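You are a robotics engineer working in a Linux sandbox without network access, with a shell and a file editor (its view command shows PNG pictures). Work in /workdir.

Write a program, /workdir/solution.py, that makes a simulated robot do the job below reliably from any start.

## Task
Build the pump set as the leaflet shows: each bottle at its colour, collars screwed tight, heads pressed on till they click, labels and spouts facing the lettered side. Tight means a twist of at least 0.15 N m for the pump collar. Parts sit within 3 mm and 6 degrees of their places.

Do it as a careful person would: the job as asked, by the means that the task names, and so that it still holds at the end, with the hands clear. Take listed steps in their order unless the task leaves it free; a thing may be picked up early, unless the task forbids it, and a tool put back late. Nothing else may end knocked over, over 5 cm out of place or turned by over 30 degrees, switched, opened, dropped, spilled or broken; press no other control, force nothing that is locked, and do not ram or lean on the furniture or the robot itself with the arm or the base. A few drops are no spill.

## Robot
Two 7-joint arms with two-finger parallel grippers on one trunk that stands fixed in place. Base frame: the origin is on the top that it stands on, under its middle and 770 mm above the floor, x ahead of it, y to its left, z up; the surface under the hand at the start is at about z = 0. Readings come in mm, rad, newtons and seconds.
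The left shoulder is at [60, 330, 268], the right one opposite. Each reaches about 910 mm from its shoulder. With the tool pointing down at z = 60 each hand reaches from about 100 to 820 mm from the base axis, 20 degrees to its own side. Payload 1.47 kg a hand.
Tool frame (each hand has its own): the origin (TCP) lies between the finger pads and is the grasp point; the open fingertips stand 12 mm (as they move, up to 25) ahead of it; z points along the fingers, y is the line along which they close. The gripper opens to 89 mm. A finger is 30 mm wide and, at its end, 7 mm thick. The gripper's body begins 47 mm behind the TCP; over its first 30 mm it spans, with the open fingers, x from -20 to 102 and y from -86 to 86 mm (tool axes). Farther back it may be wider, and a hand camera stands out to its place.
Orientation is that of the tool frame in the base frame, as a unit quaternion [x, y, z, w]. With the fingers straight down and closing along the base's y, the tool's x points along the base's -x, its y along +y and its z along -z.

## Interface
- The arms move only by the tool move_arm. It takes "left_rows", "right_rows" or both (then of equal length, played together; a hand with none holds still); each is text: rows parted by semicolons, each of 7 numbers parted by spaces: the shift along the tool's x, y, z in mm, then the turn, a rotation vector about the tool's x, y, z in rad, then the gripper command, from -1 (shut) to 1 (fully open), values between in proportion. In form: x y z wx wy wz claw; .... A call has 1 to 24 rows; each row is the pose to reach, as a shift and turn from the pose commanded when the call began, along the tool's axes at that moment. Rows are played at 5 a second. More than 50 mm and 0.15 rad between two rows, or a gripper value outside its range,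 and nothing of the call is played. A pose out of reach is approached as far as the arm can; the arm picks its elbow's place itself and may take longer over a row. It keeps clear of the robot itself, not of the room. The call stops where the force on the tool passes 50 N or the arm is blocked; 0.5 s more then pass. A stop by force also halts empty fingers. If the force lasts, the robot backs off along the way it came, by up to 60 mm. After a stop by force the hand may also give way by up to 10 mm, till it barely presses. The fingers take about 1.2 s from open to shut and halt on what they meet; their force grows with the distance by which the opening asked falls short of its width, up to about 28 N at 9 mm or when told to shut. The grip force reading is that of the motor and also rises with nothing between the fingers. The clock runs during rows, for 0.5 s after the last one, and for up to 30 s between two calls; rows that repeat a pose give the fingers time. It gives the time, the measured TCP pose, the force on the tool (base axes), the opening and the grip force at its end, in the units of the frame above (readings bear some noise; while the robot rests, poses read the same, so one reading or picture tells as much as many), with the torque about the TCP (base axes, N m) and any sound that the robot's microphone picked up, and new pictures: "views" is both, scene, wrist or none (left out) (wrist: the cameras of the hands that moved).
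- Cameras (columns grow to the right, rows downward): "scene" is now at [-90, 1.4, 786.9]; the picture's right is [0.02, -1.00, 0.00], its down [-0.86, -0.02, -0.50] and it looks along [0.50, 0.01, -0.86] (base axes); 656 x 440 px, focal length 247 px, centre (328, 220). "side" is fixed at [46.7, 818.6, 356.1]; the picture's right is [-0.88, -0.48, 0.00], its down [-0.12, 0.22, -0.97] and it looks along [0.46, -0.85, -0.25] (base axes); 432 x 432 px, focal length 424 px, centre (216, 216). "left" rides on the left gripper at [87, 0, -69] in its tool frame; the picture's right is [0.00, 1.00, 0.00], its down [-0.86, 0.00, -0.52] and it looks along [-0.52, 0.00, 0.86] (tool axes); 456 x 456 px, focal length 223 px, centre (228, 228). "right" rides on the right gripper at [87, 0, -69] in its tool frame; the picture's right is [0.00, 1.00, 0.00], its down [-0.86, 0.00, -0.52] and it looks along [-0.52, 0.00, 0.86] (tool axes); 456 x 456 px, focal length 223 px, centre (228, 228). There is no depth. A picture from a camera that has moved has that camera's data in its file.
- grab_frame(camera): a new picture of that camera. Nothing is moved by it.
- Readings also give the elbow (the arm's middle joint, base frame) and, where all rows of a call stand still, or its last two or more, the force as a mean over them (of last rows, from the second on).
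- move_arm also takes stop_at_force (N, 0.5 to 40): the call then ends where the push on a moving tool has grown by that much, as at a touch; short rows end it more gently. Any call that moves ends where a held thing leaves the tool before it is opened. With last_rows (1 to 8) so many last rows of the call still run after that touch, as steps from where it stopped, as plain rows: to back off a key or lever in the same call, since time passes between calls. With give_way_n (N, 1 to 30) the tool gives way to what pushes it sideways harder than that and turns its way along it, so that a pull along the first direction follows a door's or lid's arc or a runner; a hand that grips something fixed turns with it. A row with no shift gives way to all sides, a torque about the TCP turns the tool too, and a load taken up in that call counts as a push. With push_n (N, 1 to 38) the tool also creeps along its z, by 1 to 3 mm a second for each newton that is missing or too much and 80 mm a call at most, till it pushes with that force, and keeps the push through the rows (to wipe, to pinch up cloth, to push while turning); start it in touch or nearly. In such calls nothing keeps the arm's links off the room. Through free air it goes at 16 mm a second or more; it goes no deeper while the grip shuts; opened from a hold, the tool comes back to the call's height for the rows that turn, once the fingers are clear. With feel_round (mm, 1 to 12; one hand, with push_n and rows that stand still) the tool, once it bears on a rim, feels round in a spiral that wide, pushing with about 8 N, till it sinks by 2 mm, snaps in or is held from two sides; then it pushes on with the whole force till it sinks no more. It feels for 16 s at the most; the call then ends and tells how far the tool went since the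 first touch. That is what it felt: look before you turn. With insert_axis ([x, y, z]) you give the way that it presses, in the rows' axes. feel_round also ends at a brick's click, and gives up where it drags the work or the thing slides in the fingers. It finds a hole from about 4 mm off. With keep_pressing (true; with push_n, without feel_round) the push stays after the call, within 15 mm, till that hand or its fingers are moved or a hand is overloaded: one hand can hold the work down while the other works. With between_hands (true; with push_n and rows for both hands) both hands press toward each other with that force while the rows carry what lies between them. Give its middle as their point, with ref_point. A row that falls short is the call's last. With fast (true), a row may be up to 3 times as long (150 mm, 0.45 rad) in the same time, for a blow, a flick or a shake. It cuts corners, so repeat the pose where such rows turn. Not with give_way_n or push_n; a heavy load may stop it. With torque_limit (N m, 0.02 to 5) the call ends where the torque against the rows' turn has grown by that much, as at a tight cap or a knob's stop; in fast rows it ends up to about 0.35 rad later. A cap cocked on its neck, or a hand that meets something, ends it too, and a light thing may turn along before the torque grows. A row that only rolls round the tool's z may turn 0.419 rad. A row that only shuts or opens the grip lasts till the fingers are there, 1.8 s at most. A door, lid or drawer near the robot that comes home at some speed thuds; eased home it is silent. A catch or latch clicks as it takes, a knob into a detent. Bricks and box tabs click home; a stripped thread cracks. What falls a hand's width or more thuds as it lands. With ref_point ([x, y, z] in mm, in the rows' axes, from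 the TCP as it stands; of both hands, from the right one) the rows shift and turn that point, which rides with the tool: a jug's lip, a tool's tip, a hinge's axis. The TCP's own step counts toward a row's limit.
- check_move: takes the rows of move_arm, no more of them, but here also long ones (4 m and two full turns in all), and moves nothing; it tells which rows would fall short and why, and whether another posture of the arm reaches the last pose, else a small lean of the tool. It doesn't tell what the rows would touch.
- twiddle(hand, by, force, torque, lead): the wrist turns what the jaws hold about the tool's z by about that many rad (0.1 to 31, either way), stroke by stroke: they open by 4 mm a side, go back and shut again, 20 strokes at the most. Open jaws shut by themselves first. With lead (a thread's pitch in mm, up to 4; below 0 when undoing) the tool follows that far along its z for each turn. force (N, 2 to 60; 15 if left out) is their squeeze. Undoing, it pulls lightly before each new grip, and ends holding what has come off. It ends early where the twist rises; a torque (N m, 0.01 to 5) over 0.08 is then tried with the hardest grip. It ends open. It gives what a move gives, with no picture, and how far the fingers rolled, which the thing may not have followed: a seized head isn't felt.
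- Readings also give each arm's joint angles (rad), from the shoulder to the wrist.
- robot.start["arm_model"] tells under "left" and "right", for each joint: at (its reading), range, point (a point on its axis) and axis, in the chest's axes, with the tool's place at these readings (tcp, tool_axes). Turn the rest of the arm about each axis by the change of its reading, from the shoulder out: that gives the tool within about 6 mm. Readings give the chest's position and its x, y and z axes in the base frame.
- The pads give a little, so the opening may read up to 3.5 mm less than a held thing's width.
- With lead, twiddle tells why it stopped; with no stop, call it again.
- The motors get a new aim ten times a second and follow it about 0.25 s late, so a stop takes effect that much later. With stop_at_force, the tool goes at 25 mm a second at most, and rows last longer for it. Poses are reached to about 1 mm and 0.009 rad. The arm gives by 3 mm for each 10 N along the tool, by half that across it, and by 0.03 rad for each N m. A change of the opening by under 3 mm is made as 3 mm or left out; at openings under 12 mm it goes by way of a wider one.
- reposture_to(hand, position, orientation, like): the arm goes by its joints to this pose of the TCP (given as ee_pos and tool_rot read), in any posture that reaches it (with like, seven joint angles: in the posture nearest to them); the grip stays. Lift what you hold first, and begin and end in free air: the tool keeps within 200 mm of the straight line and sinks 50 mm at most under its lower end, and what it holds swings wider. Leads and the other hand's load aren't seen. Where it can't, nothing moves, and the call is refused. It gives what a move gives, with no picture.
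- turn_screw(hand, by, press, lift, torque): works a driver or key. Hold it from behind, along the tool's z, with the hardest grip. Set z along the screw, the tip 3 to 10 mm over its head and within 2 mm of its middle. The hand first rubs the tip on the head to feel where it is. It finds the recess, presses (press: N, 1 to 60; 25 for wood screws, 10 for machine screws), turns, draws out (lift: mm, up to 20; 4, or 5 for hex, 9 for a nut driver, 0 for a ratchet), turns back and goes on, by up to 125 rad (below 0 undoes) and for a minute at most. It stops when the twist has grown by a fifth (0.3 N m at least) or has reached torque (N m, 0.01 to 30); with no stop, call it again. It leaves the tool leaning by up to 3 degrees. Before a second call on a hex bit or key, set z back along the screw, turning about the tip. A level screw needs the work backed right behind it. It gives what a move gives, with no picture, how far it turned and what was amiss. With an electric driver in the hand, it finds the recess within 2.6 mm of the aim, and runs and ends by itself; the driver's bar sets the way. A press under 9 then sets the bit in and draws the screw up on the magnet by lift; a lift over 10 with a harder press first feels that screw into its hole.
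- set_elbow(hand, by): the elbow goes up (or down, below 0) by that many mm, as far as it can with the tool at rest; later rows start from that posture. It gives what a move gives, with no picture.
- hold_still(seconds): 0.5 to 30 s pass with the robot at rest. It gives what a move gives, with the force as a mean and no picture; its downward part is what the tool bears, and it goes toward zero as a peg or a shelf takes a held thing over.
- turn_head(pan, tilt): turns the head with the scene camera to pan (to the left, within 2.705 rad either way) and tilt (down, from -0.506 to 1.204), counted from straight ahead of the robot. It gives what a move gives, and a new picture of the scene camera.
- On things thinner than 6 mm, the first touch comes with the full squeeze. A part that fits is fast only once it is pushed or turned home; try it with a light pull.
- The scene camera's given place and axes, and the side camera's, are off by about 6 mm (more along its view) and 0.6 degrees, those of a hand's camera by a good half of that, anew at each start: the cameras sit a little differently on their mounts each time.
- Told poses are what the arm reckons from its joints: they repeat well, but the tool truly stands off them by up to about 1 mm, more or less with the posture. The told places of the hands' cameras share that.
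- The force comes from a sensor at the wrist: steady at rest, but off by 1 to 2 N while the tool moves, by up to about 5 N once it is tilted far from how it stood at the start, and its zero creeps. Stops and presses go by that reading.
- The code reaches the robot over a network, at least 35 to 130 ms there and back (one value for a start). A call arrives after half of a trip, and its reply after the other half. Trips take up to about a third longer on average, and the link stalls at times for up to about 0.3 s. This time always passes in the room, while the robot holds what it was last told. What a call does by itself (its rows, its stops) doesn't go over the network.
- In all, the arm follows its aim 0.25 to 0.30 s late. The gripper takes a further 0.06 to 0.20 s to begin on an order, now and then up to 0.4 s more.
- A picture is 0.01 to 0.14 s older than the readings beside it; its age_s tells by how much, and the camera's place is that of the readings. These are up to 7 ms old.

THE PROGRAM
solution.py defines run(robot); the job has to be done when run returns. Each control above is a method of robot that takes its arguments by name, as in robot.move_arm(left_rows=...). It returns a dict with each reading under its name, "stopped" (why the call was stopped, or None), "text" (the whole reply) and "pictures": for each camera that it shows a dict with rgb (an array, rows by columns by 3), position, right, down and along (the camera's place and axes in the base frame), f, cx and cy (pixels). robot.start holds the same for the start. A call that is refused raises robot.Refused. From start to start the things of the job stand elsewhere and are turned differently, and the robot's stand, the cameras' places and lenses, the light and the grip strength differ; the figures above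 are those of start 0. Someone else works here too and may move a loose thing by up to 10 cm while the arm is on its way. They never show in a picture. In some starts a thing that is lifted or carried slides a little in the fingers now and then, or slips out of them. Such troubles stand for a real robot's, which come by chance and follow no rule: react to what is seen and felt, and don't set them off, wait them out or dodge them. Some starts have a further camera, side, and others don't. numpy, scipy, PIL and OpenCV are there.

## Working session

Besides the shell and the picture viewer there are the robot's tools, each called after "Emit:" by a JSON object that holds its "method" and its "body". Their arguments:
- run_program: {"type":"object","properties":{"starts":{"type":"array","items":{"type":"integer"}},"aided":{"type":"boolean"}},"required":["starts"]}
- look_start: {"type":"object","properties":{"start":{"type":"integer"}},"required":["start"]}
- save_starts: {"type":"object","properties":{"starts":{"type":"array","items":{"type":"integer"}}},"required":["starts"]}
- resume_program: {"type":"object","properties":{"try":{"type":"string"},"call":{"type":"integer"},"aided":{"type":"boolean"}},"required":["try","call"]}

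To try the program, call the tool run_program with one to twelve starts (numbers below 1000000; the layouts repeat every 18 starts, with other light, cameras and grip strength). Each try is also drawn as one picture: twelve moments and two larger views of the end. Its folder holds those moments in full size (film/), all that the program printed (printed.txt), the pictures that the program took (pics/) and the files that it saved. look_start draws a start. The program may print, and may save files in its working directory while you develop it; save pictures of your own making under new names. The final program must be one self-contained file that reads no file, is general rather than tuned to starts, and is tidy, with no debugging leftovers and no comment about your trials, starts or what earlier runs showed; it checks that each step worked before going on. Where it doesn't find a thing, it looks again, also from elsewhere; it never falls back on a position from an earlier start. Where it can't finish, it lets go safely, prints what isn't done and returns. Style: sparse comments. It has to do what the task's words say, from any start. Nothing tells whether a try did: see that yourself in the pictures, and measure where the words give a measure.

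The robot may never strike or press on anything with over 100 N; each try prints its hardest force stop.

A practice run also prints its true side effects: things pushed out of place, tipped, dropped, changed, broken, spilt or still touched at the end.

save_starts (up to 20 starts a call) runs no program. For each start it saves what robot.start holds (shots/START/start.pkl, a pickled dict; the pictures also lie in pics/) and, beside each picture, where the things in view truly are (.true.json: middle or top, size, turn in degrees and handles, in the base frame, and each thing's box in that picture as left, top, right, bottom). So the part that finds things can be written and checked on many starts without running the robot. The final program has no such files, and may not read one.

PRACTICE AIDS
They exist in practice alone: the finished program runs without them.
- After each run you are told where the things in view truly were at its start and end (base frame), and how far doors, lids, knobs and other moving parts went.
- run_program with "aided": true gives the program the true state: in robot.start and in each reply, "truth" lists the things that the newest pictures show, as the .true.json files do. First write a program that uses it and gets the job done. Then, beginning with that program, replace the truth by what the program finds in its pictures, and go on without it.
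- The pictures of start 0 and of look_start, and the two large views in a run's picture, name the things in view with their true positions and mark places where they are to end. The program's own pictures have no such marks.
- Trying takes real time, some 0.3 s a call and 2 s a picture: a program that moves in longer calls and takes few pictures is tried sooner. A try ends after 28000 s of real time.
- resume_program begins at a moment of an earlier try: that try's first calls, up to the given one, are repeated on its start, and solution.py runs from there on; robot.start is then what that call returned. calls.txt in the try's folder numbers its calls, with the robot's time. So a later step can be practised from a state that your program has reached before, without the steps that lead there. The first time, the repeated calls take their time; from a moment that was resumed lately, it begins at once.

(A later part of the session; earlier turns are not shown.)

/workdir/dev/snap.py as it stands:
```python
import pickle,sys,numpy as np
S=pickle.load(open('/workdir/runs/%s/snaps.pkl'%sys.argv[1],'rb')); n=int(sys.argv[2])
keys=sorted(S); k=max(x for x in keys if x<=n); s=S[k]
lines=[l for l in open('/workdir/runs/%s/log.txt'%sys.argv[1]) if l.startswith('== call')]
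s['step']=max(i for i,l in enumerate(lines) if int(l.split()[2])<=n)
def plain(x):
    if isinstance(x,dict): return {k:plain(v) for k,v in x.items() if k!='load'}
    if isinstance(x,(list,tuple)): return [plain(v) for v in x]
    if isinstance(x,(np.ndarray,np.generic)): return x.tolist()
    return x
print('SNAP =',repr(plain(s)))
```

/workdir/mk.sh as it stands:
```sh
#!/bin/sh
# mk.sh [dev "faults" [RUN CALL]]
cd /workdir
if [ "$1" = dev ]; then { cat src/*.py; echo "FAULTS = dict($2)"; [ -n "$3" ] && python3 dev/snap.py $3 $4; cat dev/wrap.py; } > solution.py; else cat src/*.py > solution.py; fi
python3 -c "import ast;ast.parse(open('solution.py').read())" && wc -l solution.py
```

```bash
cd /workdir; cat src/70_job.py
```

```text
# ---------------------------------------------------------------- the job

# Where each hand looks the table over from: x, y and the bearing of its camera in degrees.
LOOKOUTS = {"left": [(380, 90, -20), (270, 190, -140), (440, 340, 0), (330, 400, 100)],
            "right": [(320, -340, -100), (440, -280, 0), (260, -120, 140), (380, -20, 20)]}
HOPS = np.vstack([ring(1, 0, 6)[[0, 3, 1, 4, 2, 5]], ring(2, 0, 12)[np.arange(12) * 5 % 12]])
Way = collections.namedtuple("Way", "cost index arm posture")


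def lean(tool):
    return np.pi - tilt(tool)


def offers(kind, giver, opening):
    """The grasps from the top that another hand, at that pose in the part's frame, leaves room for; with costs, the best first."""
    hand, found = [(finger_pads(opening) + finger_backs(opening) + PALM + LENS, giver)], []
    for grasp in kind.grasps:
        if grasp.use is TAKE:
            room = nearest(hand, np.vstack([apply(grasp.T @ shift(z=z), hand_skin(grasp.opening)) for z in (0, -30)]), 10).min()
            if room > 2.5:
                found.append((grasp.cost + np.interp(room, (2.5, 5, 10), (3, 1, 0)), grasp))
    return sorted(found, key=lambda offer: offer[0])


class Job:
    def __init__(self, robot):
        self.robot, state = robot, dict(robot.start)
        self.arms = left, right = Arm(robot, "left", state), Arm(robot, "right", state)
        left.other, right.other = right, left
        self.world = World()
        self.surveys, self.stale, self.begun, self.calibrated = 0, True, False, set()
        self.failed = []

    # ------------------------------------------------------------ getting there

    def ways(self, arms, paths, costs, width, but=None, load=(), count=10, lifts=(8, 45, 90), **options):
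        """The paths of the tool that are free and within reach, with room for these lifts at their ends; the best first."""
        solids, X = self.world.solids(but), hand_skin(width)
        around = solids + [(FEET + TABLE, np.eye(4))]
        costs = np.array(costs, float) + [lean(path[-1]) for path in paths]
        for k, path in enumerate(paths):
            if lean(path[-1]) > 0.85 or nearest(around, apply(path[-1], X), 2).min() < 1.0:
                costs[k] = np.inf
                continue
            passed = [shift(z=z) @ path[-1] for z in lifts] + [blend(path[0], path[-1], part) for part in (0.35, 0.7)]
            passed += [shift(z=z) @ path[0] for z in (0, 55)]
            room = nearest(around, np.vstack([apply(T, X[::2]) for T in passed]), 12).min()
            costs[k] += np.inf if room < 2 else np.interp(room, (2, 5, 10), (4, 1.5, 0))
        found = []
        for arm in arms:
            own = costs + [2.0 * sum(name == arm.name and gap(T, path[-1]) < 8 and norm(rotvec(inv(T) @ path[-1])) < 0.5
                                     for name, T in self.failed) for path in paths]
            own += 0.4 * (not arm.other.aside) + max(-arm.side * paths[0][-1][1, 3], 0) / 400
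            order = [k for k in np.argsort(own) if own[k] < np.inf]
            if norm(paths[0][-1][:2, 3] - arm.chain.points[0, :2]) < 820:
                for first in range(0, min(len(order), 3 * count), count):
                    some = order[first:first + count]
                    extra, postures = arm.postures([paths[k] for k in some], solids, width, load, **options)
                    found += [Way(own[k] + c, k, arm, q) for k, c, q in zip(some, extra, postures) if c < np.inf]
                    if extra.min() < 2:
                        break
        return sorted(found, key=lambda way: way.cost)

    def park(self, arm):
        if not arm.aside:
            arm.travel(arm.rest, self.world.solids())

    def go(self, way):
        self.park(way.arm.other)
        way.arm.travel(way.posture, self.world.solids())

    def peek(self, arms, target, bearing, out, up, screens=()):
        """A picture of a point past the screens, taken from about that bearing; none if no hand can get there."""
        paths, costs = [], []
        for turn, rise, more in itertools.product((0, -0.45, 0.45, -0.9, 0.9), (0, 50, 100), (0, 80) if screens else [0]):
            T = upright(target + apply(spin(bearing + turn), (out + more, 0, up + rise)), bearing + turn)
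            hidden = hidden_share(screens, (T @ CAMERA)[:3, 3], target)
            if hidden < 0.5:
                paths.append([T])
                costs.append(1.5 * abs(turn) + (rise + more) / 50 + 8 * hidden)
        for arm in arms if paths else ():
            width = arm.load.grasp.width if arm.load else arm.opening
            ways = self.ways([arm], paths, costs, width, load=arm.carried, count=5, lifts=())
            for way in [way for way in ways if abs(way.posture[4]) < 2][:1]:
                with contextlib.suppress(Setback):
                    self.go(way)
                    arm.move(paths[way.index][0])
                    return [arm.look()]
        return []

    def nearest_first(self, point):
        """The free arms, the one that is handier for a point first."""
        return sorted((arm for arm in self.arms if not arm.load), key=lambda arm: 150 * arm.aside - arm.side * point[1])

    def circle(self, arms, target, up):
        away = target - arms[0].chain.points[0]
        views = []
        for turn in (-1.6, 0, 1.6, 3.1, 2.4, -2.4):
            if len(views) < 3:
                views += self.peek(arms, target, np.arctan2(away[1], away[0]) + turn, 0, up, self.world.fixtures())
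        return views

    # ------------------------------------------------------------ looking

    def survey(self):
        """Looks the table over, each time from other places, and finds what is on it."""
        world, views = self.world, []
        aside = (0, 0, 0) if not self.surveys else np.random.default_rng(self.surveys).uniform(-1, 1, 3) * (40, 40, 0.5)
        self.surveys += 1
        for arm in self.arms:
            own = []
            if not arm.load and arm.opening < OPEN:
                arm.grip(OPEN)
            for x, y, bearing in LOOKOUTS[arm.name]:
                own += self.peek([arm], np.array([x + aside[0], y + aside[1], 0]), np.radians(bearing) + aside[2], 0, 330)
            if own:
                balance(own)
            views += own
        world.find_fixtures(views)
        for arm in self.arms:
            if arm not in self.calibrated:
                views += self.calibrate(arm, views)
        world.track_caddy(views, (10, 6, 4, 2, 0))
        held = [arm.load for arm in self.arms if arm.load]
        world.find_parts(views, held, self.begun)
        for kind, k in world.due() if self.begun else ():
            top = apply(world.seat(kind, k), kind.points)[:, 2].max()
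            target = apply(world.caddy, (PITCH * (k - 1), 0, top - 15))
            world.search_seat(kind, k, self.circle(self.nearest_first(target) or self.arms, target, 110), held)
        self.stale = False

    def calibrate(self, arm, views):
        world = self.world
        away = world.caddy[:3, 3] - arm.chain.points[0]
        near = [view for turn in (-2.1, 0, 2.1)
                for view in self.peek([arm], world.caddy[:3, 3], np.arctan2(away[1], away[0]) + turn, 0, 150)]
        fit = len(near) > 1 and calibrate(near, [view for view in views if view.mount is arm.mount], world.caddy)
        if not fit or fit.support < 0.75:
            arm.mount.T = arm.mount.told.copy()
            raise Surprise("the caddy isn't where it was seen")
        world.caddy = fit.T
        self.calibrated.add(arm)
        return near

    def examine(self, part):
        """Makes sure how a loose part lies, and which face of a bottle has the label."""
        world, kind = self.world, part.kind
        arms, screens = self.nearest_first(part.centre), world.screens(part)
        if not part.sure:
            close = self.circle(arms, part.centre, 0.5 * kind.length + 70)
            views = (close + best_views(part.views, part.centre, 0.4 * kind.length, world.fixtures()))[:5]
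            fit = len(views) > 1 and identify(kind, views, part.centre, screens, world.floors(part.centre))[0]
            if not fit or fit.support < 0.5:
                world.refuted.append((kind, part.centre))
                raise Surprise("the %s isn't where it was seen" % kind.name)
            part.T, part.views, part.sure = level(kind, fit.T), close + part.views, True
        if kind in BOTTLES:
            part.T, margin = face_label(kind.tint, part.T, part.views, screens)
            for side in (1, -1, 1):
                if margin < 0.2:
                    facing = -part.T[:3, 1] if abs(part.T[2, 1]) < 0.7 else side * part.T[:3, 0]
                    part.views = part.views + self.peek(arms, part.centre, np.arctan2(facing[1], facing[0]), 90, 110)
                    part.T, margin = face_label(kind.tint, part.T, part.views, screens)

    def check_load(self, arm):
        """Makes sure how the part sits in the fingers; returns the picture."""
        part, view = arm.load, arm.look()
        if abs(arm.width - part.grasp.width) > 5:
            self.put_down(arm)
            raise Surprise("the %s has turned in the fingers" % part.kind.name)
        part.follow_in_hand(view)
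        return view

    # ------------------------------------------------------------ fetching

    def ways_in(self, arm, kind, k, grasp, tool):
        """The ways to a part's place with the tool at that pose in the part's frame, and the part's turn for each."""
        seat, turns = self.world.seat(kind, k), [spin(a) for a in angles(12 if kind.round else 1)]
        paths = [[shift(z=kind.entry + 10) @ seat @ turn @ tool, seat @ turn @ tool] for turn in turns]
        across = [0.5 * kind.round * abs((turn @ tool)[0, 0]) for turn in turns]
        ways = self.ways([arm], paths, across, grasp.opening, load=apply(inv(tool), kind.corners), count=6)
        return [(way, turns[way.index]) for way in ways]

    def plan(self, part, k):
        """The best way to take a part, so that one hand or the other can bring it to its place."""
        kind, screens = part.kind, self.world.screens(part)
        best, onward = (np.inf, None, None), {}
        known = ([] if self.world.roofed(part) else kind.grasps) + pinches(kind, part.T)
        for (use, opening), grasps in itertools.groupby(known, lambda grasp: (grasp.use, grasp.opening)):
            grasps = [grasp for grasp in grasps if grasp.cost < best[0] and lean(part.T @ grasp.T) < 0.85
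                      and nearest([(kind.pieces, inv(grasp.T))], hand_skin(opening), 2).min() > 1]
            if not grasps:
                continue
            paths = [[part.T @ grasp.T @ grasp.back, part.T @ grasp.T] for grasp in grasps]
            costs = [grasp.cost + 2 * (not in_sight(screens, (path[0] @ CAMERA)[:3, 3], apply(part.T, [grasp.pinch]))[0])
                     for grasp, path in zip(grasps, paths)]
            load = apply(inv(grasps[0].T), kind.corners) if use is TAKE else ()
            for way in self.ways(self.arms, paths, costs, opening, part, load, lifts=[4] if use is CLEAR else (8, 45, 90)):
                grasp, cost = grasps[way.index], way.cost
                if use is TAKE and cost + 0.3 < best[0]:
                    key = way.arm, (round(grasp.T[2, 0], 2), grasp.cost) if kind.round else way.index
                    if key not in onward:
                        onward[key] = min([w.cost for w, _ in self.ways_in(way.arm, kind, k, grasp, grasp.T)] + [np.inf])
                    cost += onward[key]
                elif use is GIVE and cost + 0.3 < best[0]:
                    cost += min([extra for extra, _ in offers(kind, grasp.T, grasp.opening)] + [np.inf])
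                if cost + 0.3 < best[0]:
                    best = cost, way, grasp
        return best[1:]

    def fetch(self, kind, k):
        """Picks up a part of this kind; returns the arm that holds it."""
        parts = sorted((part for part in self.world.loose if part.kind is kind),
                       key=lambda part: (sum(gap(T, part.T) < 60 for _, T in self.failed), not part.sure, tilt(part.T) > 0.1))
        for part in [part for part in parts if gap(part.T, self.world.seat(kind, k)) < 40] or parts:
            self.examine(part)
            way, grasp = self.plan(part, k)
            if way:
                self.failed.append((way.arm.name, part.T @ grasp.T))
                self.pick(part, way, grasp)
                self.failed.pop()
                return way.arm
        raise Surprise("no %s is %s" % (kind.name, "within reach" if parts else "in sight"))

    def pick(self, part, way, grasp):
        arm, world = way.arm, self.world
        self.go(way)
        world.track(part, [arm.look()], (5, 3, 2, 0))
        arm.reach(part.T @ grasp.T @ grasp.back, opening=grasp.opening)
        world.track(part, [arm.look()], (4, 3, 2, 1, 0))
        self.take(arm, part.kind, grasp, part.T)
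        world.loose.remove(part)
        part.origin, part.grasp, part.T, arm.load, self.begun = part.T, grasp, inv(grasp.T), part, True
        if grasp.use is CLEAR:
            arm.move(shift(z=4) @ arm.aim, shift(z=4) @ arm.aim @ grasp.back, step=10)
        else:
            arm.move(shift(z=20) @ arm.aim, step=7)

    def take(self, arm, kind, grasp, T):
        """Feels its way to a part at that pose and grips it."""
        goal = T @ grasp.T
        arm.move(goal @ shift(z=-28), step=10)
        arm.move(goal, step=6, stop_at_force=6)
        if gap(arm.T, goal) > 3 or abs(arm.grip(0) - grasp.width) > 4:
            self.let_go(arm, grasp)
            raise Surprise("the %s wasn't taken" % kind.name)

    def let_go(self, arm, grasp):
        arm.load = None
        arm.grip(grasp.opening)
        arm.move(arm.aim @ shift(z=-15), arm.aim @ grasp.back, step=12)

    def hand_over(self, giver, k):
        """Passes a part that is held by its lower end to the other hand; returns that hand."""
        part, taker, solids = giver.load, giver.other, self.world.solids()
        kind, standoff = part.kind, shift(z=-70)
        meetings = [frame((330, 0, 320), (np.sin(swing), taker.side * np.cos(swing), rise), EX) @ spin(a) @ pose(-part.grasp.pinch)
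                    for swing in (0, -0.6) for rise in (0, 0.9) for a in angles(8)]
        giving, postures = giver.postures([[M @ inv(part.T)] for M in meetings], solids, giver.width, giver.carried)
        meetings = [(giving[i], meetings[i], postures[i]) for i in np.argsort(giving)[:14] if giving[i] < np.inf]
        best = np.inf, None, None
        for cost, grasp in offers(kind, inv(part.T), part.grasp.opening)[:10] if meetings else ():
            if cost + 2 < best[0]:
                cost += min([way.cost for way, _ in self.ways_in(taker, kind, k, grasp, grasp.T)] + [np.inf])
            if cost + 2 < best[0]:
                taking, _ = taker.postures([[M @ grasp.T @ standoff, M @ grasp.T] for _, M, _ in meetings], solids, grasp.opening,
                                           beside=giver.rest)
                best = min([best] + [(cost + c + own, grasp, q) for (c, _, q), own in zip(meetings, taking)], key=lambda entry: entry[0])
        cost, grasp, posture = best
        if cost == np.inf:
            self.put_down(giver)
            raise Setback("the %s can't be passed on" % kind.name)
        self.go(Way(cost, 0, giver, posture))
        self.check_load(giver)
        goal = giver.T @ part.T @ grasp.T
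        taker.grip(grasp.opening)
        costs, postures = taker.postures([[goal @ standoff, goal]], solids, grasp.opening, beside=giver.q)
        if costs[0] == np.inf:
            raise Setback("the other hand can't reach the %s" % kind.name)
        taker.travel(postures[0], solids)
        taker.reach(goal @ standoff)
        taker.move(goal @ shift(z=-28), step=10)
        taker.move(goal, step=6, stop_at_force=5)
        if gap(taker.T, goal) > 3 or abs(taker.grip(0) - grasp.width) > 4:
            self.let_go(taker, grasp)
            taker.move(taker.T @ grasp.back)
            raise Setback("the %s wasn't taken over" % kind.name)
        self.let_go(giver, part.grasp)
        part.grasp, part.T, taker.load = grasp, inv(grasp.T), part
        giver.move(giver.T @ shift(z=-30))
        return taker

    def put_down(self, arm):
        """Sets what the hand holds on a free spot of the table."""
        part, solids = arm.load, self.world.solids() + [(FEET, np.eye(4))]
        spots = pad(range(200, 501, 30), range(-300, 301, 30), 10)
        free = nearest(solids, spots, 110) - 0.1 * np.linalg.norm(spots - (330, 100 * arm.side, 0), axis=1)
        goals = [part.origin] + [pose(spots[free.argmax()] * (1, 1, 0)) @ spin(a) @ part.kind.resting(T)
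                                 for T in (pose(-part.kind.middle), pose(turn=rotvec(part.origin))) for a in angles(8)]
        paths = [[shift(z=40) @ T @ inv(part.T), T @ inv(part.T)] for T in goals]
        ways = self.ways([arm], paths, [3] + [0] * 16, part.grasp.opening, load=arm.carried)
        if not ways:
            raise Setback("there is no place for the %s" % part.kind.name)
        self.go(ways[0])
        start, end = paths[ways[0].index]
        arm.move(start)
        arm.move(shift(z=-3) @ end, step=5, stop_at_force=3)
        self.world.loose.append(Part(part.kind, arm.T @ part.T, [], False))
        self.let_go(arm, part.grasp)

    # ------------------------------------------------------------ building

    def aim(self, kind, k, view):
        """The pose that a part is to take, on the axis of what is there already."""
        world = self.world
        world.track_caddy([view])
        seat = world.seat(kind, k)
        if world.stacks[k]:
            under = world.stacks[k][-1]
            fit = world.on_seat(under, k, [view], slack=(0.7, 0.7, 0.2, 0.002, 0.002, 0.03))
            if fit.support > 0.5:
                seat[:2, 3] = fit.T[:2, 3]
        return seat

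    def lower(self, arm, goal):
        """Lowers the load to its place; where it catches, it is lifted and tried a little aside. Tells whether it went in."""
        kind = arm.load.kind

        def left():
            return arm.T[2, 3] - goal[2, 3]

        if arm.move(shift(z=-2.5) @ goal, step=5, stop_at_force=4)["stopped"]:
            for hop in HOPS:
                caught, aside = left(), pose(kind.play * hop) @ goal
                if caught < kind.drop:
                    break
                arm.move(shift(z=2) @ arm.aim, shift(z=caught + 2) @ aside)
                arm.move(shift(z=caught - 3.6) @ aside, step=1.4, stop_at_force=3)
                if left() < caught - 2:
                    arm.move(shift(z=-2.5) @ aside, step=5, stop_at_force=4)
                    if caught < kind.drop + 7:
                        return True
        return left() < kind.drop

    def insert(self, arm, k):
        part, world = arm.load, self.world
        kind = part.kind
        ways = self.ways_in(arm, kind, k, part.grasp, inv(part.T))
        if not ways or part.tries == 3:
            self.put_down(arm)
            raise Setback("the %s can't be brought to its place as it is held" % kind.name)
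        way, turn = ways[0]
        part.tries += 1
        self.failed.append((arm.name, world.seat(kind, k) @ turn @ inv(part.T)))
        self.go(way)
        hover = shift(z=kind.entry + 9)
        for _ in range(4):
            goal = self.aim(kind, k, self.check_load(arm)) @ turn @ inv(part.T)
            there = gap(arm.T, hover @ goal) < 3
            arm.reach(hover @ goal, step=30, stop_at_force=8)
            if there:
                break
        lodged, click = self.lower(arm, goal), False
        left = arm.T[2, 3] - goal[2, 3]
        if kind is HEADS and left < kind.entry + 6:
            click = clicked(arm.move(shift(z=-left - 8) @ arm.aim, step=2, stop_at_force=26))
            arm.move(arm.T)
        elif lodged and left > 2:
            arm.move(shift(z=-left - 2.5) @ arm.aim, step=5, stop_at_force=8)
        if not (lodged or click):
            arm.move(shift(z=kind.entry + 9 - min(left, kind.entry)) @ arm.aim, step=10)
            raise Setback("the %s didn't go in" % kind.name)
        self.let_go(arm, part.grasp)
        world.stacks[k].append(kind)
        if kind is HEADS and not click:
            self.press_head(arm, k)
        self.check_seat(kind, k, [arm.look()])
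        self.failed.pop()

    def press_head(self, arm, k):
        """Presses a head home with the shut fingers."""
        goal = upright(apply(self.world.seat(HEADS, k), (0, 0, HEAD[1].points[:, 2].max() + reach(0))), heading(arm.T))
        arm.move(shift(z=25) @ goal, opening=0)
        arm.move(shift(z=-10) @ goal, step=2, stop_at_force=32)
        arm.move(shift(z=25) @ goal)
        arm.grip(40)

    def check_seat(self, kind, k, views):
        """Makes sure that the part stayed in its place; returns its pose."""
        world = self.world
        if views:
            world.track_caddy(views)
        seat, fit = world.seat(kind, k), world.on_seat(kind, k, views)
        if fit.support < 0.5 or gap(fit.T, seat) > 3:
            views = views + self.circle(self.nearest_first(seat[:3, 3]), apply(seat, kind.middle), 100)
            fit = world.near_seat(kind, k, views)
            if fit.support < 0.3 or gap(fit.T, seat) > 4.5:
                world.stacks[k].pop()
                if fit.support < 0.5:
                    raise Surprise("the %s isn't in its place" % kind.name)
                world.loose.append(Part(kind, fit.T, views, True))
                raise Setback("the %s sits too high" % kind.name)
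        return fit.T

    def install(self, kind, k):
        if kind not in self.world.stacks[k]:
            arm = next((arm for arm in self.arms if arm.load), None) or self.fetch(kind, k)
            if arm.load.grasp.use is CLEAR:
                self.put_down(arm)
                raise Setback("the %s lies awkwardly" % kind.name)
            self.insert(self.hand_over(arm, k) if arm.load.grasp.use is GIVE else arm, k)

    def regrip(self, kind, k, roll, askew=0.0):
        """Takes hold, from straight above, of a part that is in its place; returns the arm, the grasp and the part's pose."""
        world = self.world
        grasps = [grasp for grasp in kind.grasps if grasp.cost == 0]
        seat = world.seat(kind, k) @ spin(askew)
        ways = self.ways(self.nearest_first(seat[:3, 3]), [[seat @ grasp.T @ grasp.back, seat @ grasp.T] for grasp in grasps],
                         np.zeros(len(grasps)), grasps[0].opening, (kind, k), count=16, roll=roll)
        if not ways:
            raise Setback("the %s is out of reach" % kind.name)
        arm, grasp = ways[0].arm, grasps[ways[0].index]
        self.go(ways[0])
        world.track_caddy([arm.look()])
        arm.reach(world.seat(kind, k) @ spin(askew) @ grasp.T @ grasp.back, opening=grasp.opening)
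        view = arm.look()
        world.track_caddy([view])
        fit = world.on_seat(kind, k, [view], (0, -4), (0.7, 0.7, 1, 0.001, 0.001, 0.1))
        if abs(heading(inv(seat) @ fit.T)) > 0.3:
            raise Setback("the %s isn't turned as it seemed" % kind.name)
        self.take(arm, kind, grasp, fit.T)
        return arm, grasp, fit.T

    def tighten(self, k):
        arm, grasp, _ = self.regrip(COLLARS, k, (0, 3.5))
        for _ in range(7):
            if "torque" in (arm.roll(1, 0.25, push_n=4, torque_limit=0.18) or ""):
                break
            arm.grip(grasp.opening)
            arm.roll(-1, 0.4)
            arm.grip(0)
        for _ in range(3):
            stopped = arm.call("twiddle", hand=arm.name, by=4, torque=0.25, lead=3)["stopped"] or ""
            if "torque" in stopped:
                break
        arm.opening = arm.width
        arm.move(arm.T @ shift(z=-15), arm.T @ grasp.back, step=12)
        if "torque" not in stopped:
            raise Setback("a collar doesn't come tight")
        self.world.tight[k] = True
        fit = self.world.on_seat(COLLARS, k, [arm.look()], (0, THREAD))
        if fit.support > 0.6 and fit.T[2, 3] > self.world.seat(COLLARS, k)[2, 3] + 2.5:
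            self.world.tight[k] = False
            raise Setback("a collar isn't all the way down")

    def check_labels(self):
        """Looks at the bottles from the lettered side, and sets any anew that shows no label there."""
        world = self.world
        for k, kind in enumerate(BOTTLES):
            self.install(kind, k)
        front, arms = -world.caddy[:3, 1], self.nearest_first(world.caddy[:3, 3])
        views = self.peek(arms, apply(world.caddy, (0, 0, 80)), np.arctan2(front[1], front[0]), 100, 130)
        if views:
            world.track_caddy(views)
        for k, kind in enumerate(BOTTLES):
            seat = world.seat(kind, k)
            if between(face_label(kind.tint, seat, views, world.screens((kind, k)))[0][:3, 1], seat[:3, 1]) > 1:
                world.stacks[k].pop()
                world.loose.append(Part(kind, seat, views, True))
                raise Setback("the %s's label faces another way" % kind.name)

    def point_spout(self, k):
        world = self.world
        self.install(HEADS, k)
        for _ in range(3):
            seat = world.seat(HEADS, k)
            arms, front = self.nearest_first(seat[:3, 3]), -seat[:3, 1]
            views = self.peek(arms, apply(seat, HEADS.middle), np.arctan2(front[1], front[0]), 0, 70)
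            askew = heading(inv(seat) @ self.check_seat(HEADS, k, views))
            if abs(askew) < 0.045:
                return
            arm, grasp, T = self.regrip(HEADS, k, (0, askew), askew)
            arm.move(arm.aim @ spin(heading(inv(world.seat(HEADS, k)) @ T)))
            self.let_go(arm, grasp)
        raise Setback("a spout stays askew")

    def persist(self, step, *arguments):
        """Tries a step until it works; returns why it was given up, if it was."""
        for _ in range(14):
            try:
                if self.stale:
                    self.survey()
                return step(*arguments)
            except (Setback, self.robot.Refused) as setback:
                reason, self.stale = str(setback), self.stale or isinstance(setback, Surprise)
        return reason

    def steps(self):
        for k, kind in enumerate(BOTTLES):
            yield "the %s in its pocket" % kind.name, self.install, kind, k
        yield "the labels to the front", self.check_labels
        for k, colour in enumerate(COLOURS):
            yield "the pump of the %s bottle" % colour, self.install, PUMPS, k
        for k, colour in enumerate(COLOURS):
            yield "the collar of the %s bottle" % colour, self.install, COLLARS, k
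            yield "tightening the %s bottle's collar" % colour, self.tighten, k
        for k, colour in enumerate(COLOURS):
            yield "the head of the %s bottle" % colour, self.install, HEADS, k
        for k, colour in enumerate(COLOURS):
            yield "the check of the %s bottle's spout" % colour, self.point_spout, k

    def finish(self):
        for arm in self.arms:
            for _ in range(2):
                with contextlib.suppress(Setback, self.robot.Refused):
                    if arm.load:
                        self.put_down(arm)
                    self.park(arm)


def run(robot):
    job = Job(robot)
    steps = list(job.steps())
    try:
        while steps:
            reason = job.persist(*steps[0][1:])
            if reason:
                print("Gave up: %s." % reason)
                break
            steps.pop(0)
    finally:
        job.finish()
    print("Not done: %s." % "; ".join(step[0] for step in steps) if steps else "The pump set is built.")
```

```bash
cd /workdir; cat src/50_arm.py
```

```text
# ---------------------------------------------------------------- arms

CRUISE = 200.0


def clicked(reply):
    return any(line.startswith("heard") and ("snap" in line or "click" in line) for line in reply["text"].splitlines())


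class Setback(Exception):
    """A step that did not work out; it may be tried again."""


class Surprise(Setback):
    """Something isn't where it was thought to be; the table has to be looked over again."""


def turn_between(A, B):
    """The rotation vectors that turn each A into its B."""
    sine = np.cross(A, B, axis=1).sum(2) / 2
    size = np.maximum(np.linalg.norm(sine, axis=1), 1e-9)
    return sine * (np.arctan2(size, ((A * B).sum((1, 2)) - 1) / 2) / size)[:, None]


class Chain:
    """An arm's kinematics, for many postures at once."""

    def __init__(self, model, chest):
        self.at, (self.low, self.high) = np.array(model["at"]), np.array(model["range"]).T
        self.points, self.axes = np.array(model["point"]) + chest, unit(model["axis"])
        self.tool = frame(np.array(model["tcp"]) + chest, model["tool_axes"][2], model["tool_axes"][0])
        self.skew = [np.cross(np.eye(3), axis) for axis in self.axes]

    def forward(self, q):
        T = np.tile(np.eye(4), (len(q), 1, 1))
        points, axes = np.zeros((2, len(q), 7, 3))
        for i, K in enumerate(self.skew):
            points[:, i] = T[:, :3, :3] @ self.points[i] + T[:, :3, 3]
            axes[:, i] = T[:, :3, :3] @ self.axes[i]
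            a = (q[:, i] - self.at[i])[:, None, None]
            T[:, :3, :3] = T[:, :3, :3] @ (np.eye(3) + np.sin(a) * K + (1 - np.cos(a)) * (K @ K))
            T[:, :3, 3] = points[:, i] - T[:, :3, :3] @ self.points[i]
        return points, axes, T @ self.tool

    def solve(self, q, goal, rounds, tidy=0.0):
        """Postures near q that reach the goals, and by how much they miss. tidy lifts the elbow and eases the joints."""
        for left in range(rounds, -1, -1):
            points, axes, T = self.forward(q)
            turn = turn_between(T[:, :3, :3], goal[:, :3, :3])
            miss = np.hstack([(goal[:, :3, 3] - T[:, :3, 3]) / 300, turn])
            if not left:
                return q, 300 * np.linalg.norm(miss, axis=1)
            J = np.concatenate([np.cross(axes, T[:, None, :3, 3] - points) / 300, axes], 2)
            wish = np.zeros_like(q)
            if tidy and left > 4:
                wish[:, :3] = np.cross(axes[:, :3], points[:, 3:4] - points[:, :3])[..., 2] / 400
                wish[:, 2] -= 0.25 * q[:, 2]
                wish += 1.5 * (np.maximum(self.low + 0.5 - q, 0) - np.maximum(q - self.high + 0.5, 0))
                wish *= tidy
            rest = miss - (wish[:, None] @ J)[:, 0]
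            step = wish + (J @ np.linalg.solve(J.transpose(0, 2, 1) @ J + 1e-3 * np.eye(6), rest[..., None]))[..., 0]
            step /= np.maximum(np.abs(step).max(1, keepdims=True) / 0.4, 1)
            q = np.clip(q + step, self.low + 0.02, self.high - 0.02)

    def margin(self, q):
        return np.minimum(q - self.low, self.high - q).min(-1)


@functools.lru_cache(None)
def hand_skin(width):
    backs = finger_backs(width)
    return np.vstack([skin(finger_pads(width) + backs[::3], 4), skin(backs[1::3] + backs[2::3] + PALM + LENS, 10)])


def nearest(solids, X, within):
    """The distance from each point to the nearest of the solids, up to a limit."""
    flat = X.reshape(-1, 3)
    room, (x, y, z) = np.full(len(flat), float(within)), np.ascontiguousarray(flat.T)
    for pieces, T in solids:
        for piece in pieces:
            if piece.facing is None:
                corners = apply(T, piece.points)
                low, high = corners.min(0) - within, corners.max(0) + within
                near = np.flatnonzero((z < high[2]) & (y > low[1]) & (y < high[1]) & (x > low[0]) & (x < high[0]))
                room[near] = np.minimum(room[near], piece.distance(apply(inv(T), flat[near])))
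    return room.reshape(X.shape[:-1])


def upright(at, yaw):
    """The tool pointing down, with its camera toward yaw."""
    return pose(at, yaw * EZ) @ DOWN


def above(T, load=()):
    """The pose raised till wrist, hand and load are higher than all that stands on the table."""
    X = np.vstack([lathe((22, 26), (90, -50), (65, -270), n=12), box((106,), (-16, 16), (-64, -100)), *load])
    return shift(z=max(CRUISE - apply(T, X)[:, 2].min(), 0)) @ T


class Arm:
    def __init__(self, robot, name, state):
        self.robot, self.name, self.state = robot, name, state
        self.chain = Chain(state["arm_model"][name], np.array(state["chest position"], float))
        self.side = 1 if name == "left" else -1
        self.mount = Mount(CAMERA)
        self.opening, self.load, self.other = OPEN, None, None
        self.aim = self.T  # the commanded pose, which rows count from
        self.home = upright((200, 475 * self.side, 370), 0)
        seeds = np.array([(self.side * self.chain.axes[0, 2] * 0.85, -0.3, 0, 2.2, 0, 1.2, j7) for j7 in (-2, 0, 2)])
        q, miss = self.chain.solve(seeds, np.array([self.home] * 3), 45, tidy=0.5)
        self.rest = q[np.argmin(miss + np.abs(q[:, 6]))]

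    @property
    def T(self):
        return pose(self.state[self.name + "_ee_pos"], Rotation.from_quat(self.state[self.name + "_tool_rot"]).as_rotvec())

    @property
    def q(self):
        return np.array(self.state[self.name + "_joint angles"], float)

    @property
    def width(self):
        return float(self.state[self.name + "_grip_width"])

    @property
    def aside(self):
        return gap(self.T, self.home) < 20

    @property
    def carried(self):
        return () if self.load is None else apply(self.load.T, self.load.kind.corners)

    def call(self, control, goal=None, **arguments):
        reply = getattr(self.robot, control)(**arguments)
        self.state.update(reply)
        short = goal is None or reply["stopped"] or "out of reach" in reply["text"] or gap(goal, self.T) > 15
        self.aim = self.T if short else goal
        if self.load and self.width < 4:
            name, self.load = self.load.kind.name, None
            raise Surprise("the %s slipped from the fingers" % name)
        return reply

    def look(self):
        picture = self.robot.grab_frame(camera=self.name)["pictures"][self.name]
        carrier = frame(picture["position"], picture["along"], picture["right"]) @ inv(CAMERA)
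        carrier[:3, 3] = self.T[:3, 3]
        view = View(picture, self.mount, carrier, self.width)
        if self.load:
            view.cover(self.load.kind.pieces, carrier @ self.load.T, 4)
        return view

    def balls(self, q, width, load=()):
        """Spheres that enclose the arm (the first 11), the hand and what it holds."""
        points, _, T = self.chain.forward(q)
        chain = [(0, 3, t, r) for t, r in ((0.3, 72), (0.55, 70), (0.8, 70), (1, 80))]
        chain += [(3, 4, t, r) for t, r in ((0.22, 70), (0.42, 58), (0.62, 52), (0.82, 55), (1, 62))]
        chain += [(4, 6, 0.5, 56), (4, 6, 1, 46)]
        arm = np.stack([points[:, a] * (1 - t) + points[:, b] * t for a, b, t, _ in chain], 1)
        y, knee = width / 2 + 5, np.interp(width, (0, 89), (44, 72))
        hand = [(88, 0, -82, 25), (55, 0, -112, 14), (-42, 0, -100, 28)]
        for s in (-1, 1):
            hand += [(0, 18 * s, -120, 42), (0, 20 * s, -72, 36), (0, knee * s, -55, 20),
                     (0, y * s, reach(width) - 14, 18), (0, (y + 6) * s, reach(width) - 40, 20)]
        hand = np.array(hand + [(*point, 5) for point in load], float)
        centres = np.concatenate([arm, hand[:, :3] @ T[:, :3, :3].transpose(0, 2, 1) + T[:, None, :3, 3]], 1)
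        return centres, np.array([c[3] for c in chain] + list(hand[:, 3]), float)

    def room(self, q, solids, width, beside, load=(), aloft=False):
        """The room in each posture to the things, the feet and the other arm; aloft, the hand's room counts too."""
        centres, radii = self.balls(q, width, load)
        count = len(radii) if aloft else 11
        room = (nearest(solids, centres[:, 1:count], 140) - radii[1:count]).min(1)
        if aloft:
            room = np.minimum(room, (centres[:, 4:, 2] - radii[4:]).min(1) - CRUISE + 30)
        for arm, first, margin in ((self, 7, 0), (self.other, 0, 78)):
            offset = centres[:, first:] - arm.chain.points[0]
            offset[..., 2] = np.maximum(offset[..., 2], 0)
            bulge = np.interp(centres[:, first:, 2], (130, 220), (48, 62)) + margin
            room = np.minimum(room, (np.linalg.norm(offset, axis=2) - bulge - radii[first:]).min(1))
        theirs, sizes = self.other.balls(beside[None], self.other.width)
        sizes[:4] += 50
        apart = np.linalg.norm(centres[:, :count, None] - theirs, axis=3) - radii[:count, None] - sizes
        return np.minimum(room, apart.min((1, 2)))

    def postures(self, paths, solids, width, load=(), roll=(0, 0), beside=None):
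        """For each path of tool poses: the cost of the best posture that can follow it, and that posture above its start.

        roll is how far the tool must be free to turn about its z at the path's end; beside is the
        other arm's posture, if it isn't to be put aside.
        """
        if beside is None:
            beside = self.other.q if self.other.aside else self.other.rest
        paths = np.array([[above(path[0], load), *path] for path in paths])
        chain, shoulder = self.chain, self.chain.points[0]
        seeds = np.array([(0, -0.3, 0, 2.2, j5, j6, j7) for j7 in (-2, 0, 2)
                          for j5, j6 in ((0, 1.2), (1.4, 1), (-1.4, 1), (2.6, -1), (-2.6, -1))], float)
        goals = np.repeat(paths[:, -1], len(seeds), 0)
        q = np.tile(seeds, (len(paths), 1))
        way = goals[:, :3, 3] - 200 * goals[:, :3, 2] - shoulder
        q[:, 0] = np.arctan2(way[:, 1], way[:, 0]) * chain.axes[0, 2]
        q, miss = chain.solve(q, goals, 45, tidy=0.5)
        alive = np.flatnonzero(miss < 1)
        costs, starts = np.full(len(goals), np.inf), q.copy()
        if len(alive):
            q = q[alive]
            _, axes, T = chain.forward(q)
            sense = (axes[:, 6] * T[:, :3, 2]).sum(1)
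            margin = np.min([chain.margin(q + np.outer(sense * r, np.eye(7)[6])) for r in roll], 0)
            room, worst, bend = self.room(q, solids, width, beside), np.zeros(len(q)), q[:, 3]
            for k in range(paths.shape[1] - 1, 0, -1):
                for part in (0.34, 0.67, 1):
                    goal = np.array([blend(path[k], path[k - 1], part) for path in paths])[alive // len(seeds)]
                    q, miss = chain.solve(q, goal, 5)
                    margin, worst, bend = np.minimum(margin, chain.margin(q)), np.maximum(worst, miss), np.minimum(bend, q[:, 3])
                room = np.minimum(room, self.room(q, solids, width, beside, load, aloft=k == 1))
            elbow = chain.forward(q)[0][:, 3, 2]
            cost = (0.12 * np.abs(q - self.q).max(1) + 5 * np.maximum(0.4 - margin, 0) + np.maximum(25 - room, 0) / 15
                    + np.maximum(540 - elbow, 0) / 100 + 1.0 * (np.abs(q[:, 4]) > 2) + 0.2 * np.abs(q[:, 2])
                    + 4 * np.maximum(1.3 - bend, 0))
            costs[alive] = np.where((worst < 1.5) & (margin > 0.1) & (room > 2) & (bend > 0.75), cost, np.inf)
            starts[alive] = q
        best = costs.reshape(len(paths), -1).argmin(1) + len(seeds) * np.arange(len(paths))
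        return costs[best], starts[best]

    def route(self, goal, solids):
        """The legs, from posture to posture, of a way to the goal that stays high over the table."""
        start, chain = self.q, self.chain
        room = functools.partial(self.room, solids=solids, width=self.width, beside=self.other.q, load=self.carried, aloft=True)
        ends = room(np.array([start, goal]))

        def lack(stops):
            q = np.vstack([np.linspace(a, b, int(np.abs(a - b).max() / 0.05) + 2) for a, b in zip(stops, stops[1:])])
            need = np.minimum(ends[0] + 40 * np.abs(q - start).max(1), ends[1] + 40 * np.abs(q - goal).max(1))
            return (np.minimum(need - 3, 20) - room(q)).max()

        def raised(q, level):
            T = chain.forward(q[None])[2][0]
            return chain.solve(q[None], (shift(z=max(level - T[2, 3], 0)) @ T)[None], 12)[0][0]

        def routes():
            random = np.random.default_rng(0)
            middle = (start + goal) / 2
            yield [start, goal]
            for level in (280, 340, 400):
                yield [start, raised(middle, level), goal]
                yield [start, raised(start, level), raised(middle, level), raised(goal, level), goal]
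            for _ in range(200):
                level = random.uniform(250, 420)
                aside = np.clip(middle + random.normal(0, random.uniform(0.2, 0.9), 7), chain.low + 0.35, chain.high - 0.35)
                aside[1] = max(aside[1], -1.0)
                yield [start, raised(start, level), raised(aside, level), raised(goal, level), goal]

        least, best = np.inf, None
        for tried, stops in enumerate(routes()):
            least, best = min((least, best), (lack(stops), stops), key=lambda pair: pair[0])
            if least <= (0 if tried < 6 else 8):
                break
        if least > 18:
            raise Setback("no free way for the %s arm" % self.name)
        for k in range(len(best) - 2, 0, -1):
            if lack(best[:k] + best[k + 1:]) <= max(least, 0):
                del best[k]
        return zip(best, best[1:])

    def travel(self, goal, solids):
        """Rises, then swings to a posture."""
        for _ in range(3):
            high = above(self.T, self.carried)
            if gap(high, self.T) > 5:
                self.move(high)
            if np.abs(goal - self.q).max() < 0.01 or all(self.swing(*leg) for leg in self.route(goal, solids)):
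                return
        raise Setback("the %s arm can't go its way" % self.name)

    def repose(self, goal):
        T = self.chain.forward(goal[None])[2][0]
        return self.call("reposture_to", T, hand=self.name, position=T[:3, 3].tolist(), like=goal.tolist(),
                         orientation=Rotation.from_matrix(T[:3, :3]).as_quat().tolist())["stopped"]

    def swing(self, start, goal):
        """Goes by the joints from one posture to another, and tells whether it got there.

        A swing that is wide, bows too far or is refused is made in halves, and a small rest by rows.
        """
        way = self.chain.forward(np.linspace(start, goal, 15))[2]
        at = way[:, :3, 3]
        bow = np.linalg.norm(at - np.linspace(at[0], at[-1], 15), axis=1).max()
        if np.abs(goal - start)[:6].max() < 1.3 and bow < 170 and at[:, 2].min() > min(at[0, 2], at[-1, 2]) - 40:
            with contextlib.suppress(self.robot.Refused):
                if self.repose(goal) and gap(self.T, way[-1]) > 10:
                    with contextlib.suppress(self.robot.Refused):
                        self.repose(start)
                    raise Setback("the %s arm met something on its way" % self.name)
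                return np.abs(goal - self.q).max() < 0.3
        if np.abs(goal - start).max() > 0.4:
            middle = (start + goal) / 2
            return self.swing(start, middle) and self.swing(middle, goal)
        self.move(way[-1])
        return gap(self.T, way[-1]) < 10 and np.abs(goal - self.q).max() < 0.7

    def play(self, rows, goal=None, **options):
        claw = np.clip(self.opening / 44.5 - 1, -1, 1) if self.opening < OPEN else 1
        text = ";".join(" ".join("%.4f" % v for v in (*row, claw)) for row in rows)
        return self.call("move_arm", goal, **{self.name + "_rows": text}, **options)

    def move(self, *goals, step=45.0, opening=None, **options):
        """Goes along straight lines through the poses; the reply tells how it ended."""
        if opening is not None:
            self.opening = opening
        poses = [self.aim]
        for goal in goals:
            last = poses[-1]
            n = max(1, int(np.ceil(max(gap(last, goal) / step, norm(rotvec(inv(last) @ goal)) / 0.14))))
            poses += [blend(last, goal, (i + 1) / n) for i in range(n)]
        for first in range(1, len(poses), 24):
            some = poses[first:first + 24]
            rows = [inv(poses[first - 1]) @ T for T in some]
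            reply = self.play([(*row[:3, 3], *rotvec(row)) for row in rows], some[-1], **options)
            if reply["stopped"]:
                break
        return reply

    def reach(self, goal, **options):
        self.move(goal, **options)
        if gap(self.T, goal) > 4:
            raise Surprise("the %s hand doesn't get where it should" % self.name)

    def grip(self, opening):
        self.move(self.aim, opening=opening)
        return self.width

    def roll(self, sense, step, **options):
        """Turns the tool about its z as far as the wrist allows; returns why it was stopped, if it was."""
        _, axes, T = self.chain.forward(self.q[None])
        onward = sense * np.dot(axes[0, 6], T[0, :3, 2]) > 0
        free = self.chain.high[6] - self.q[6] if onward else self.q[6] - self.chain.low[6]
        rows = [(0, 0, 0, 0, 0, sense * step * (i + 1)) for i in range(min(int((free - 0.3) / step), 22))]
        return self.play(rows, **options)["stopped"] if rows else None
```

```bash
cd /workdir/dev; export OMP_NUM_THREADS=1 OPENBLAS_NUM_THREADS=1; time python3 fake.py 13,6 2>&1 | tail -40; cat wrap.py
```

```text
    short left [13.60289072] [[ 0.6 -0.3  0.2  2.6 -3.  -0.8 -2.2]] ['roll', 'tighten']
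13 14s 251 tL2.4>0.9 pL1.0>1.0 oL3.2>2.4 dL0.5>0.4 dL0.5>1.4 dL1.3>2.0 cR3.4>1.3 cL2.4>0.7 cR1.3>2.5 hR3.8>1.5 hR0.5>0.8 hR1.7>1.4
6 11s 244 tL1.2>0.3 pL0.2>0.2 oLg6.0>1.3>0.5 dR0.1>0.3 dR0.1>0.2 dR0.1>0.2 cR1.6>0.4 cR1.7>0.4 cR0.5>0.3 hR2.3>0.5 hR2.8>0.3 hR2.2>0.3


# ================= development wrapper (not part of the final program)
import pickle, sys, time, traceback
SHOTS = []
LOG = open('log.txt', 'w')
def log(*a): print(*a, file=LOG, flush=True)
def fmt(T): return '%s yaw %.1f tilt %.1f' % (T[:3, 3].round(1), np.degrees(heading(T)), np.degrees(tilt(T)))
def stack(n=2): return '<'.join(f.name for f in traceback.extract_stack()[::-1] if f.name not in ('stack', 'f', 'call', 'play', 'run', '<module>', '_run_code', '_run_module_as_main', 'persist', 'setback', 'move', 'look', 'repose', 'wrapped', '__init__', '<listcomp>', '<lambda>', '<genexpr>'))[:70]
class Spy:
    def __init__(s, r):
        s.r = r; s.start = r.start; s.Refused = r.Refused; s.truth = []; s.n = 0; s.drop_at = None
        s.state = {k: v for k, v in r.start.items() if k not in ('pictures', 'truth', 'text')}
    def __getattr__(s, n):
        def f(**kw):
            if s.drop_at is not None and s.n >= s.drop_at:
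                s.drop_at = None
                for arm in JOBS[0].arms:
                    if arm.load:
                        log('** injected drop of', arm.load.kind.name, arm.T[:3, 3].round()); print('** drop', arm.load.kind.name, arm.T[:3, 3].round())
                        s.r.move_arm(**{arm.name + '_rows': '0 0 0 0 0 0 %.3f' % ((arm.width + 12) / 44.5 - 1)}); s.r.move_arm(**{arm.name + '_rows': '0 0 0 0 0 0 -1'}); s.n += 2
            s.n += 1
            try: o = getattr(s.r, n)(**kw)
            except s.r.Refused as e:
                log('   REFUSED', n, stack(), str(e)[:300], {k: np.round(v, 2).tolist() if isinstance(v, list) else v for k, v in kw.items() if 'rows' not in k}); s.n -= 1; raise
            s.state.update({k: v for k, v in o.items() if k not in ('pictures', 'truth', 'text')})
            h = kw.get('hand') or kw.get('camera') or ('left' if 'left_rows' in kw else 'right')
            extra = [l for l in o['text'].split('\n') if not l.startswith(('t:', 'left_', 'right_', 'chest', 'head pan', 'left joints', 'right joints'))]
            if n == 'grab_frame':
                log('  #%d shot %d %s %s' % (s.n, len(SHOTS), h, stack()))
            elif h in ('left', 'right'):
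                log('  #%d [%.1f] %s %s %s p%s w%.1f F%s %s %s' % (s.n, s.state['t'], h[0], n[:4], stack()[:34], np.round(s.state[h + '_ee_pos'], 1).tolist(), s.state[h + '_grip_width'],
                    np.round(s.state[h + '_wrist_force']).astype(int).tolist(), {k: v for k, v in kw.items() if isinstance(v, (int, float))} or '', ' | '.join(extra)[:300]))
            if o.get('pictures'):
                s.truth = o.get('truth') or []
                for c, p in o['pictures'].items():
                    SHOTS.append(dict(p, cam=c, truth=o.get('truth'), state=dict(s.state), tag=stack(), call=s.n))
            return o
        return f
NAMES = {'pump': 'dip tube pump', 'collar': 'pump collar', 'head': 'pump head'}
def versus(robot, kind, T):
    things = robot.truth['things'] if isinstance(robot.truth, dict) else robot.truth
    name = 'pump caddy' if kind is None else NAMES.get(kind.name, kind.name)
    X = apply(T, CADDY[0].points if kind is None else kind.points)
    lo, hi = (CADDY[0].points if kind is None else kind.points).min(0), (CADDY[0].points if kind is None else kind.points).max(0)
    c = apply(T, (lo + hi) / 2)
    same = [t for t in things if name in t['name'] or (kind in BOTTLES and kind.tint in t['name'] and 'bottle' in t['name'])]
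    if not same: return fmt(T) + ' (no truth)'
    t = min(same, key=lambda t: norm(c - t['centre']))
    return '%s err %s yaw %.1f/%.1f tilt %.1f/%.1f' % (c.round(1), (c - t['centre']).round(1), np.degrees(heading(T)), t['yaw'], np.degrees(tilt(T)), t['tilt'])
def hook(cls, name, after=None, before=None):
    plain = getattr(cls, name)
    def wrapped(*a, **k):
        if before: before(*a, **k)
        out = plain(*a, **k)
        if after: after(out, *a, **k)
        return out
    setattr(cls, name, wrapped)
JOBS = []
def snapshot(job):
    w = job.world
    return dict(caddy=w.caddy, rack=w.rack, leaflet=w.leaflet, fence=w.fence, parts=[(p.kind.name, p.T, p.sure) for p in w.loose],
                stacks=[[k.name for k in s] for s in w.stacks], tight=list(w.tight), calibrated=[a.name for a in job.calibrated],
                arms={a.name: dict(mount=a.mount.T, gains=a.mount.gains, opening=a.opening,
                                   load=a.load and (a.load.kind.name, a.load.T, a.load.grasp.T, a.load.origin)) for a in job.arms})
SNAPS = {}
plain_run = run
def run(robot):
    robot = Spy(robot)
    np.set_printoptions(suppress=True, linewidth=200)
    def setback(self, *a): Exception.__init__(self, *a); log('!!', type(self).__name__, a, stack()); print('[%d] %s' % (robot.state['t'], a[0]))
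    Setback.__init__ = setback
    hook(Job, '__init__', lambda o, j, r: JOBS.append(j))
    def step(j, step, *a):
        log('== call %d t %.0f cpu %.0f' % (robot.n, robot.state['t'], time.process_time()), step.__name__, [getattr(x, 'name', x) for x in a]); SNAPS[robot.n] = snapshot(j)
    hook(Job, 'persist', before=step)
    hook(Job, 'survey', lambda o, j: log('survey: caddy', fmt(j.world.caddy), 'rack', fmt(j.world.rack), ''.join('\n     %s %s %s' % (p.kind.name, fmt(p.T), p.sure) for p in j.world.loose)))
    hook(Job, 'examine', lambda o, j, p: log(' examined', p.kind.name, fmt(p.T)))
    hook(Job, 'plan', lambda o, j, p, k: log(' plan', p.kind.name, o[0] and (o[0].arm.name, round(o[0].cost, 1), o[1].use, 'lean %.0f' % np.degrees(lean(p.T @ o[1].T)), o[0].posture.round(2))))
    hook(World, 'track', lambda o, w, p, *a: log(' track', p.kind.name, versus(robot, p.kind, p.T)))
    hook(World, 'track_caddy', lambda o, w, *a: log(' caddy', versus(robot, None, w.caddy)))
    hook(World, 'on_seat', lambda o, w, kind, k, *a, **kw: log(' on_seat', kind.name, k, 'sup %.2f n %d' % (o.support, o.count), 'off', (inv(w.seat(kind, k)) @ o.T)[:3, 3].round(1), versus(robot, kind, o.T)))
    hook(Job, 'check_load', lambda o, j, arm: log(' load', arm.load.kind.name, 'slid', (arm.load.grasp.T @ arm.load.T)[:3, 3].round(1), np.degrees(rotvec(arm.load.grasp.T @ arm.load.T)).round(1), versus(robot, arm.load.kind, arm.T @ arm.load.T)))
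    def moved(o, arm, *goals, **k):
        if not o['stopped'] and gap(arm.T, goals[-1]) > 0: ERRS.append(gap(arm.T, goals[-1]))
        if not o['stopped'] and gap(arm.T, goals[-1]) > 2.5: log('   OFF by', (arm.T[:3, 3] - goals[-1][:3, 3]).round(1))
    ERRS, SUPS = [], []
    def followed(o, part, view):
        best = [b for b in SUPS if b.T is part.T]
        log('    first %.2f' % SUPS[0].support, 'best %.2f n %d' % (best[0].support, best[0].count) if best else 'kept', 'of', len(SUPS)); SUPS.clear()
    hook(Part, 'follow_in_hand', followed)
    hook(Arm, 'move', moved)
    plain_refine = Body.refine
    def refine(bodies, views, *a, **k):
        out = plain_refine(bodies, views, *a, **k)
        if sys._getframe(1).f_code.co_name == 'fit': SUPS.append(out)
        if sys._getframe(1).f_code.co_name in ('track', 'track_caddy'): log('    (sup %.2f n %d)' % (out.support, out.count))
        return out
    Body.refine = refine
    rng = np.random.default_rng(int(sum(p['rgb'].sum() for p in (robot.start.get('pictures') or {}).values())) + FAULTS.get('seed', 0))
    def reposed(o, arm, goal):
        if np.abs(goal - arm.q).max() > 0.2 and not o: log('   POSTURE off', goal.round(2), (arm.q - goal).round(2))
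    hook(Arm, 'repose', reposed)
    def restore(o, j, r):
        w, K = j.world, {k.name: k for k in BOTTLES + [PUMPS, COLLARS, HEADS]}
        w.caddy, w.rack, w.leaflet, w.fence = np.array(SNAP['caddy']), np.array(SNAP['rack']), np.array(SNAP['leaflet']), SNAP['fence']
        w.loose = [Part(K[n], np.array(T), [], False) for n, T, s in SNAP['parts']]
        w.stacks, w.tight = [[K[n] for n in s] for s in SNAP['stacks']], SNAP['tight']
        j.calibrated, j.begun, j.surveys = set(j.arms), True, 1
        for a in j.arms: a.mount.T, a.mount.gains, a.opening = np.array(SNAP['arms'][a.name]['mount']), np.float32(SNAP['arms'][a.name]['gains']), min(a.width, OPEN - 1)
        steps = list(j.steps())[SNAP['step']:][:FAULTS.get('steps', 99)]
        j.steps = lambda: iter(steps)
    if 'SNAP' in globals(): hook(Job, '__init__', restore)
    left = dict(FAULTS)
    def chance(name, p):
        if left.get(name, 0) > 0 and rng.random() < p:
            left[name] -= 1; return True
    def picked(o, j, *a):
        if chance('drop', FAULTS.get('p', 0.25)): robot.drop_at = robot.n + int(rng.choice([0, 0, 1, 1, 2, 2, 3, 4, 6]))
    hook(Job, 'pick', picked)
    def examined(o, j, p):
        if p.kind in BOTTLES and chance('label', 0.25):
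            p.T = p.T @ spin(np.pi / 2 * rng.integers(1, 4)); log('** injected label'); print('** label')
    hook(Job, 'examine', examined)
    askew, plain_seat = [0], World.seat
    World.seat = lambda w, kind, k: plain_seat(w, kind, k) @ spin(askew[0] * (kind is HEADS))
    def inserting(j, arm, k):
        if arm.load.kind is HEADS and chance('spout', 0.3):
            askew[0] = rng.choice([-1, 1]) * rng.choice([0.15, 0.5, 1.0, 2.5]); log('** injected askew', askew); print('** askew', askew)
        elif chance('caddy', 0.05):
            j.world.caddy = shift(*rng.uniform(-60, 60, 2)) @ j.world.caddy; log('** injected caddy'); print('** caddy')
    hook(Job, 'insert', before=inserting)
    hook(Job, 'let_go', lambda *a: askew.__setitem__(0, 0))
    try: plain_run(robot)
    finally:
        log('end t %.0f cpu %.0f' % (robot.state['t'], time.process_time()), 'move errors', np.percentile(ERRS + [0], (50, 90, 99)).round(2))
        pickle.dump(SHOTS, open('shots.pkl', 'wb')); pickle.dump(SNAPS, open('snaps.pkl', 'wb'))
real	0m25.263s
user	0m25.147s
sys	0m0.064s
```

```bash
cd /workdir; ./mk.sh dev
```

```text
1977 solution.py
```

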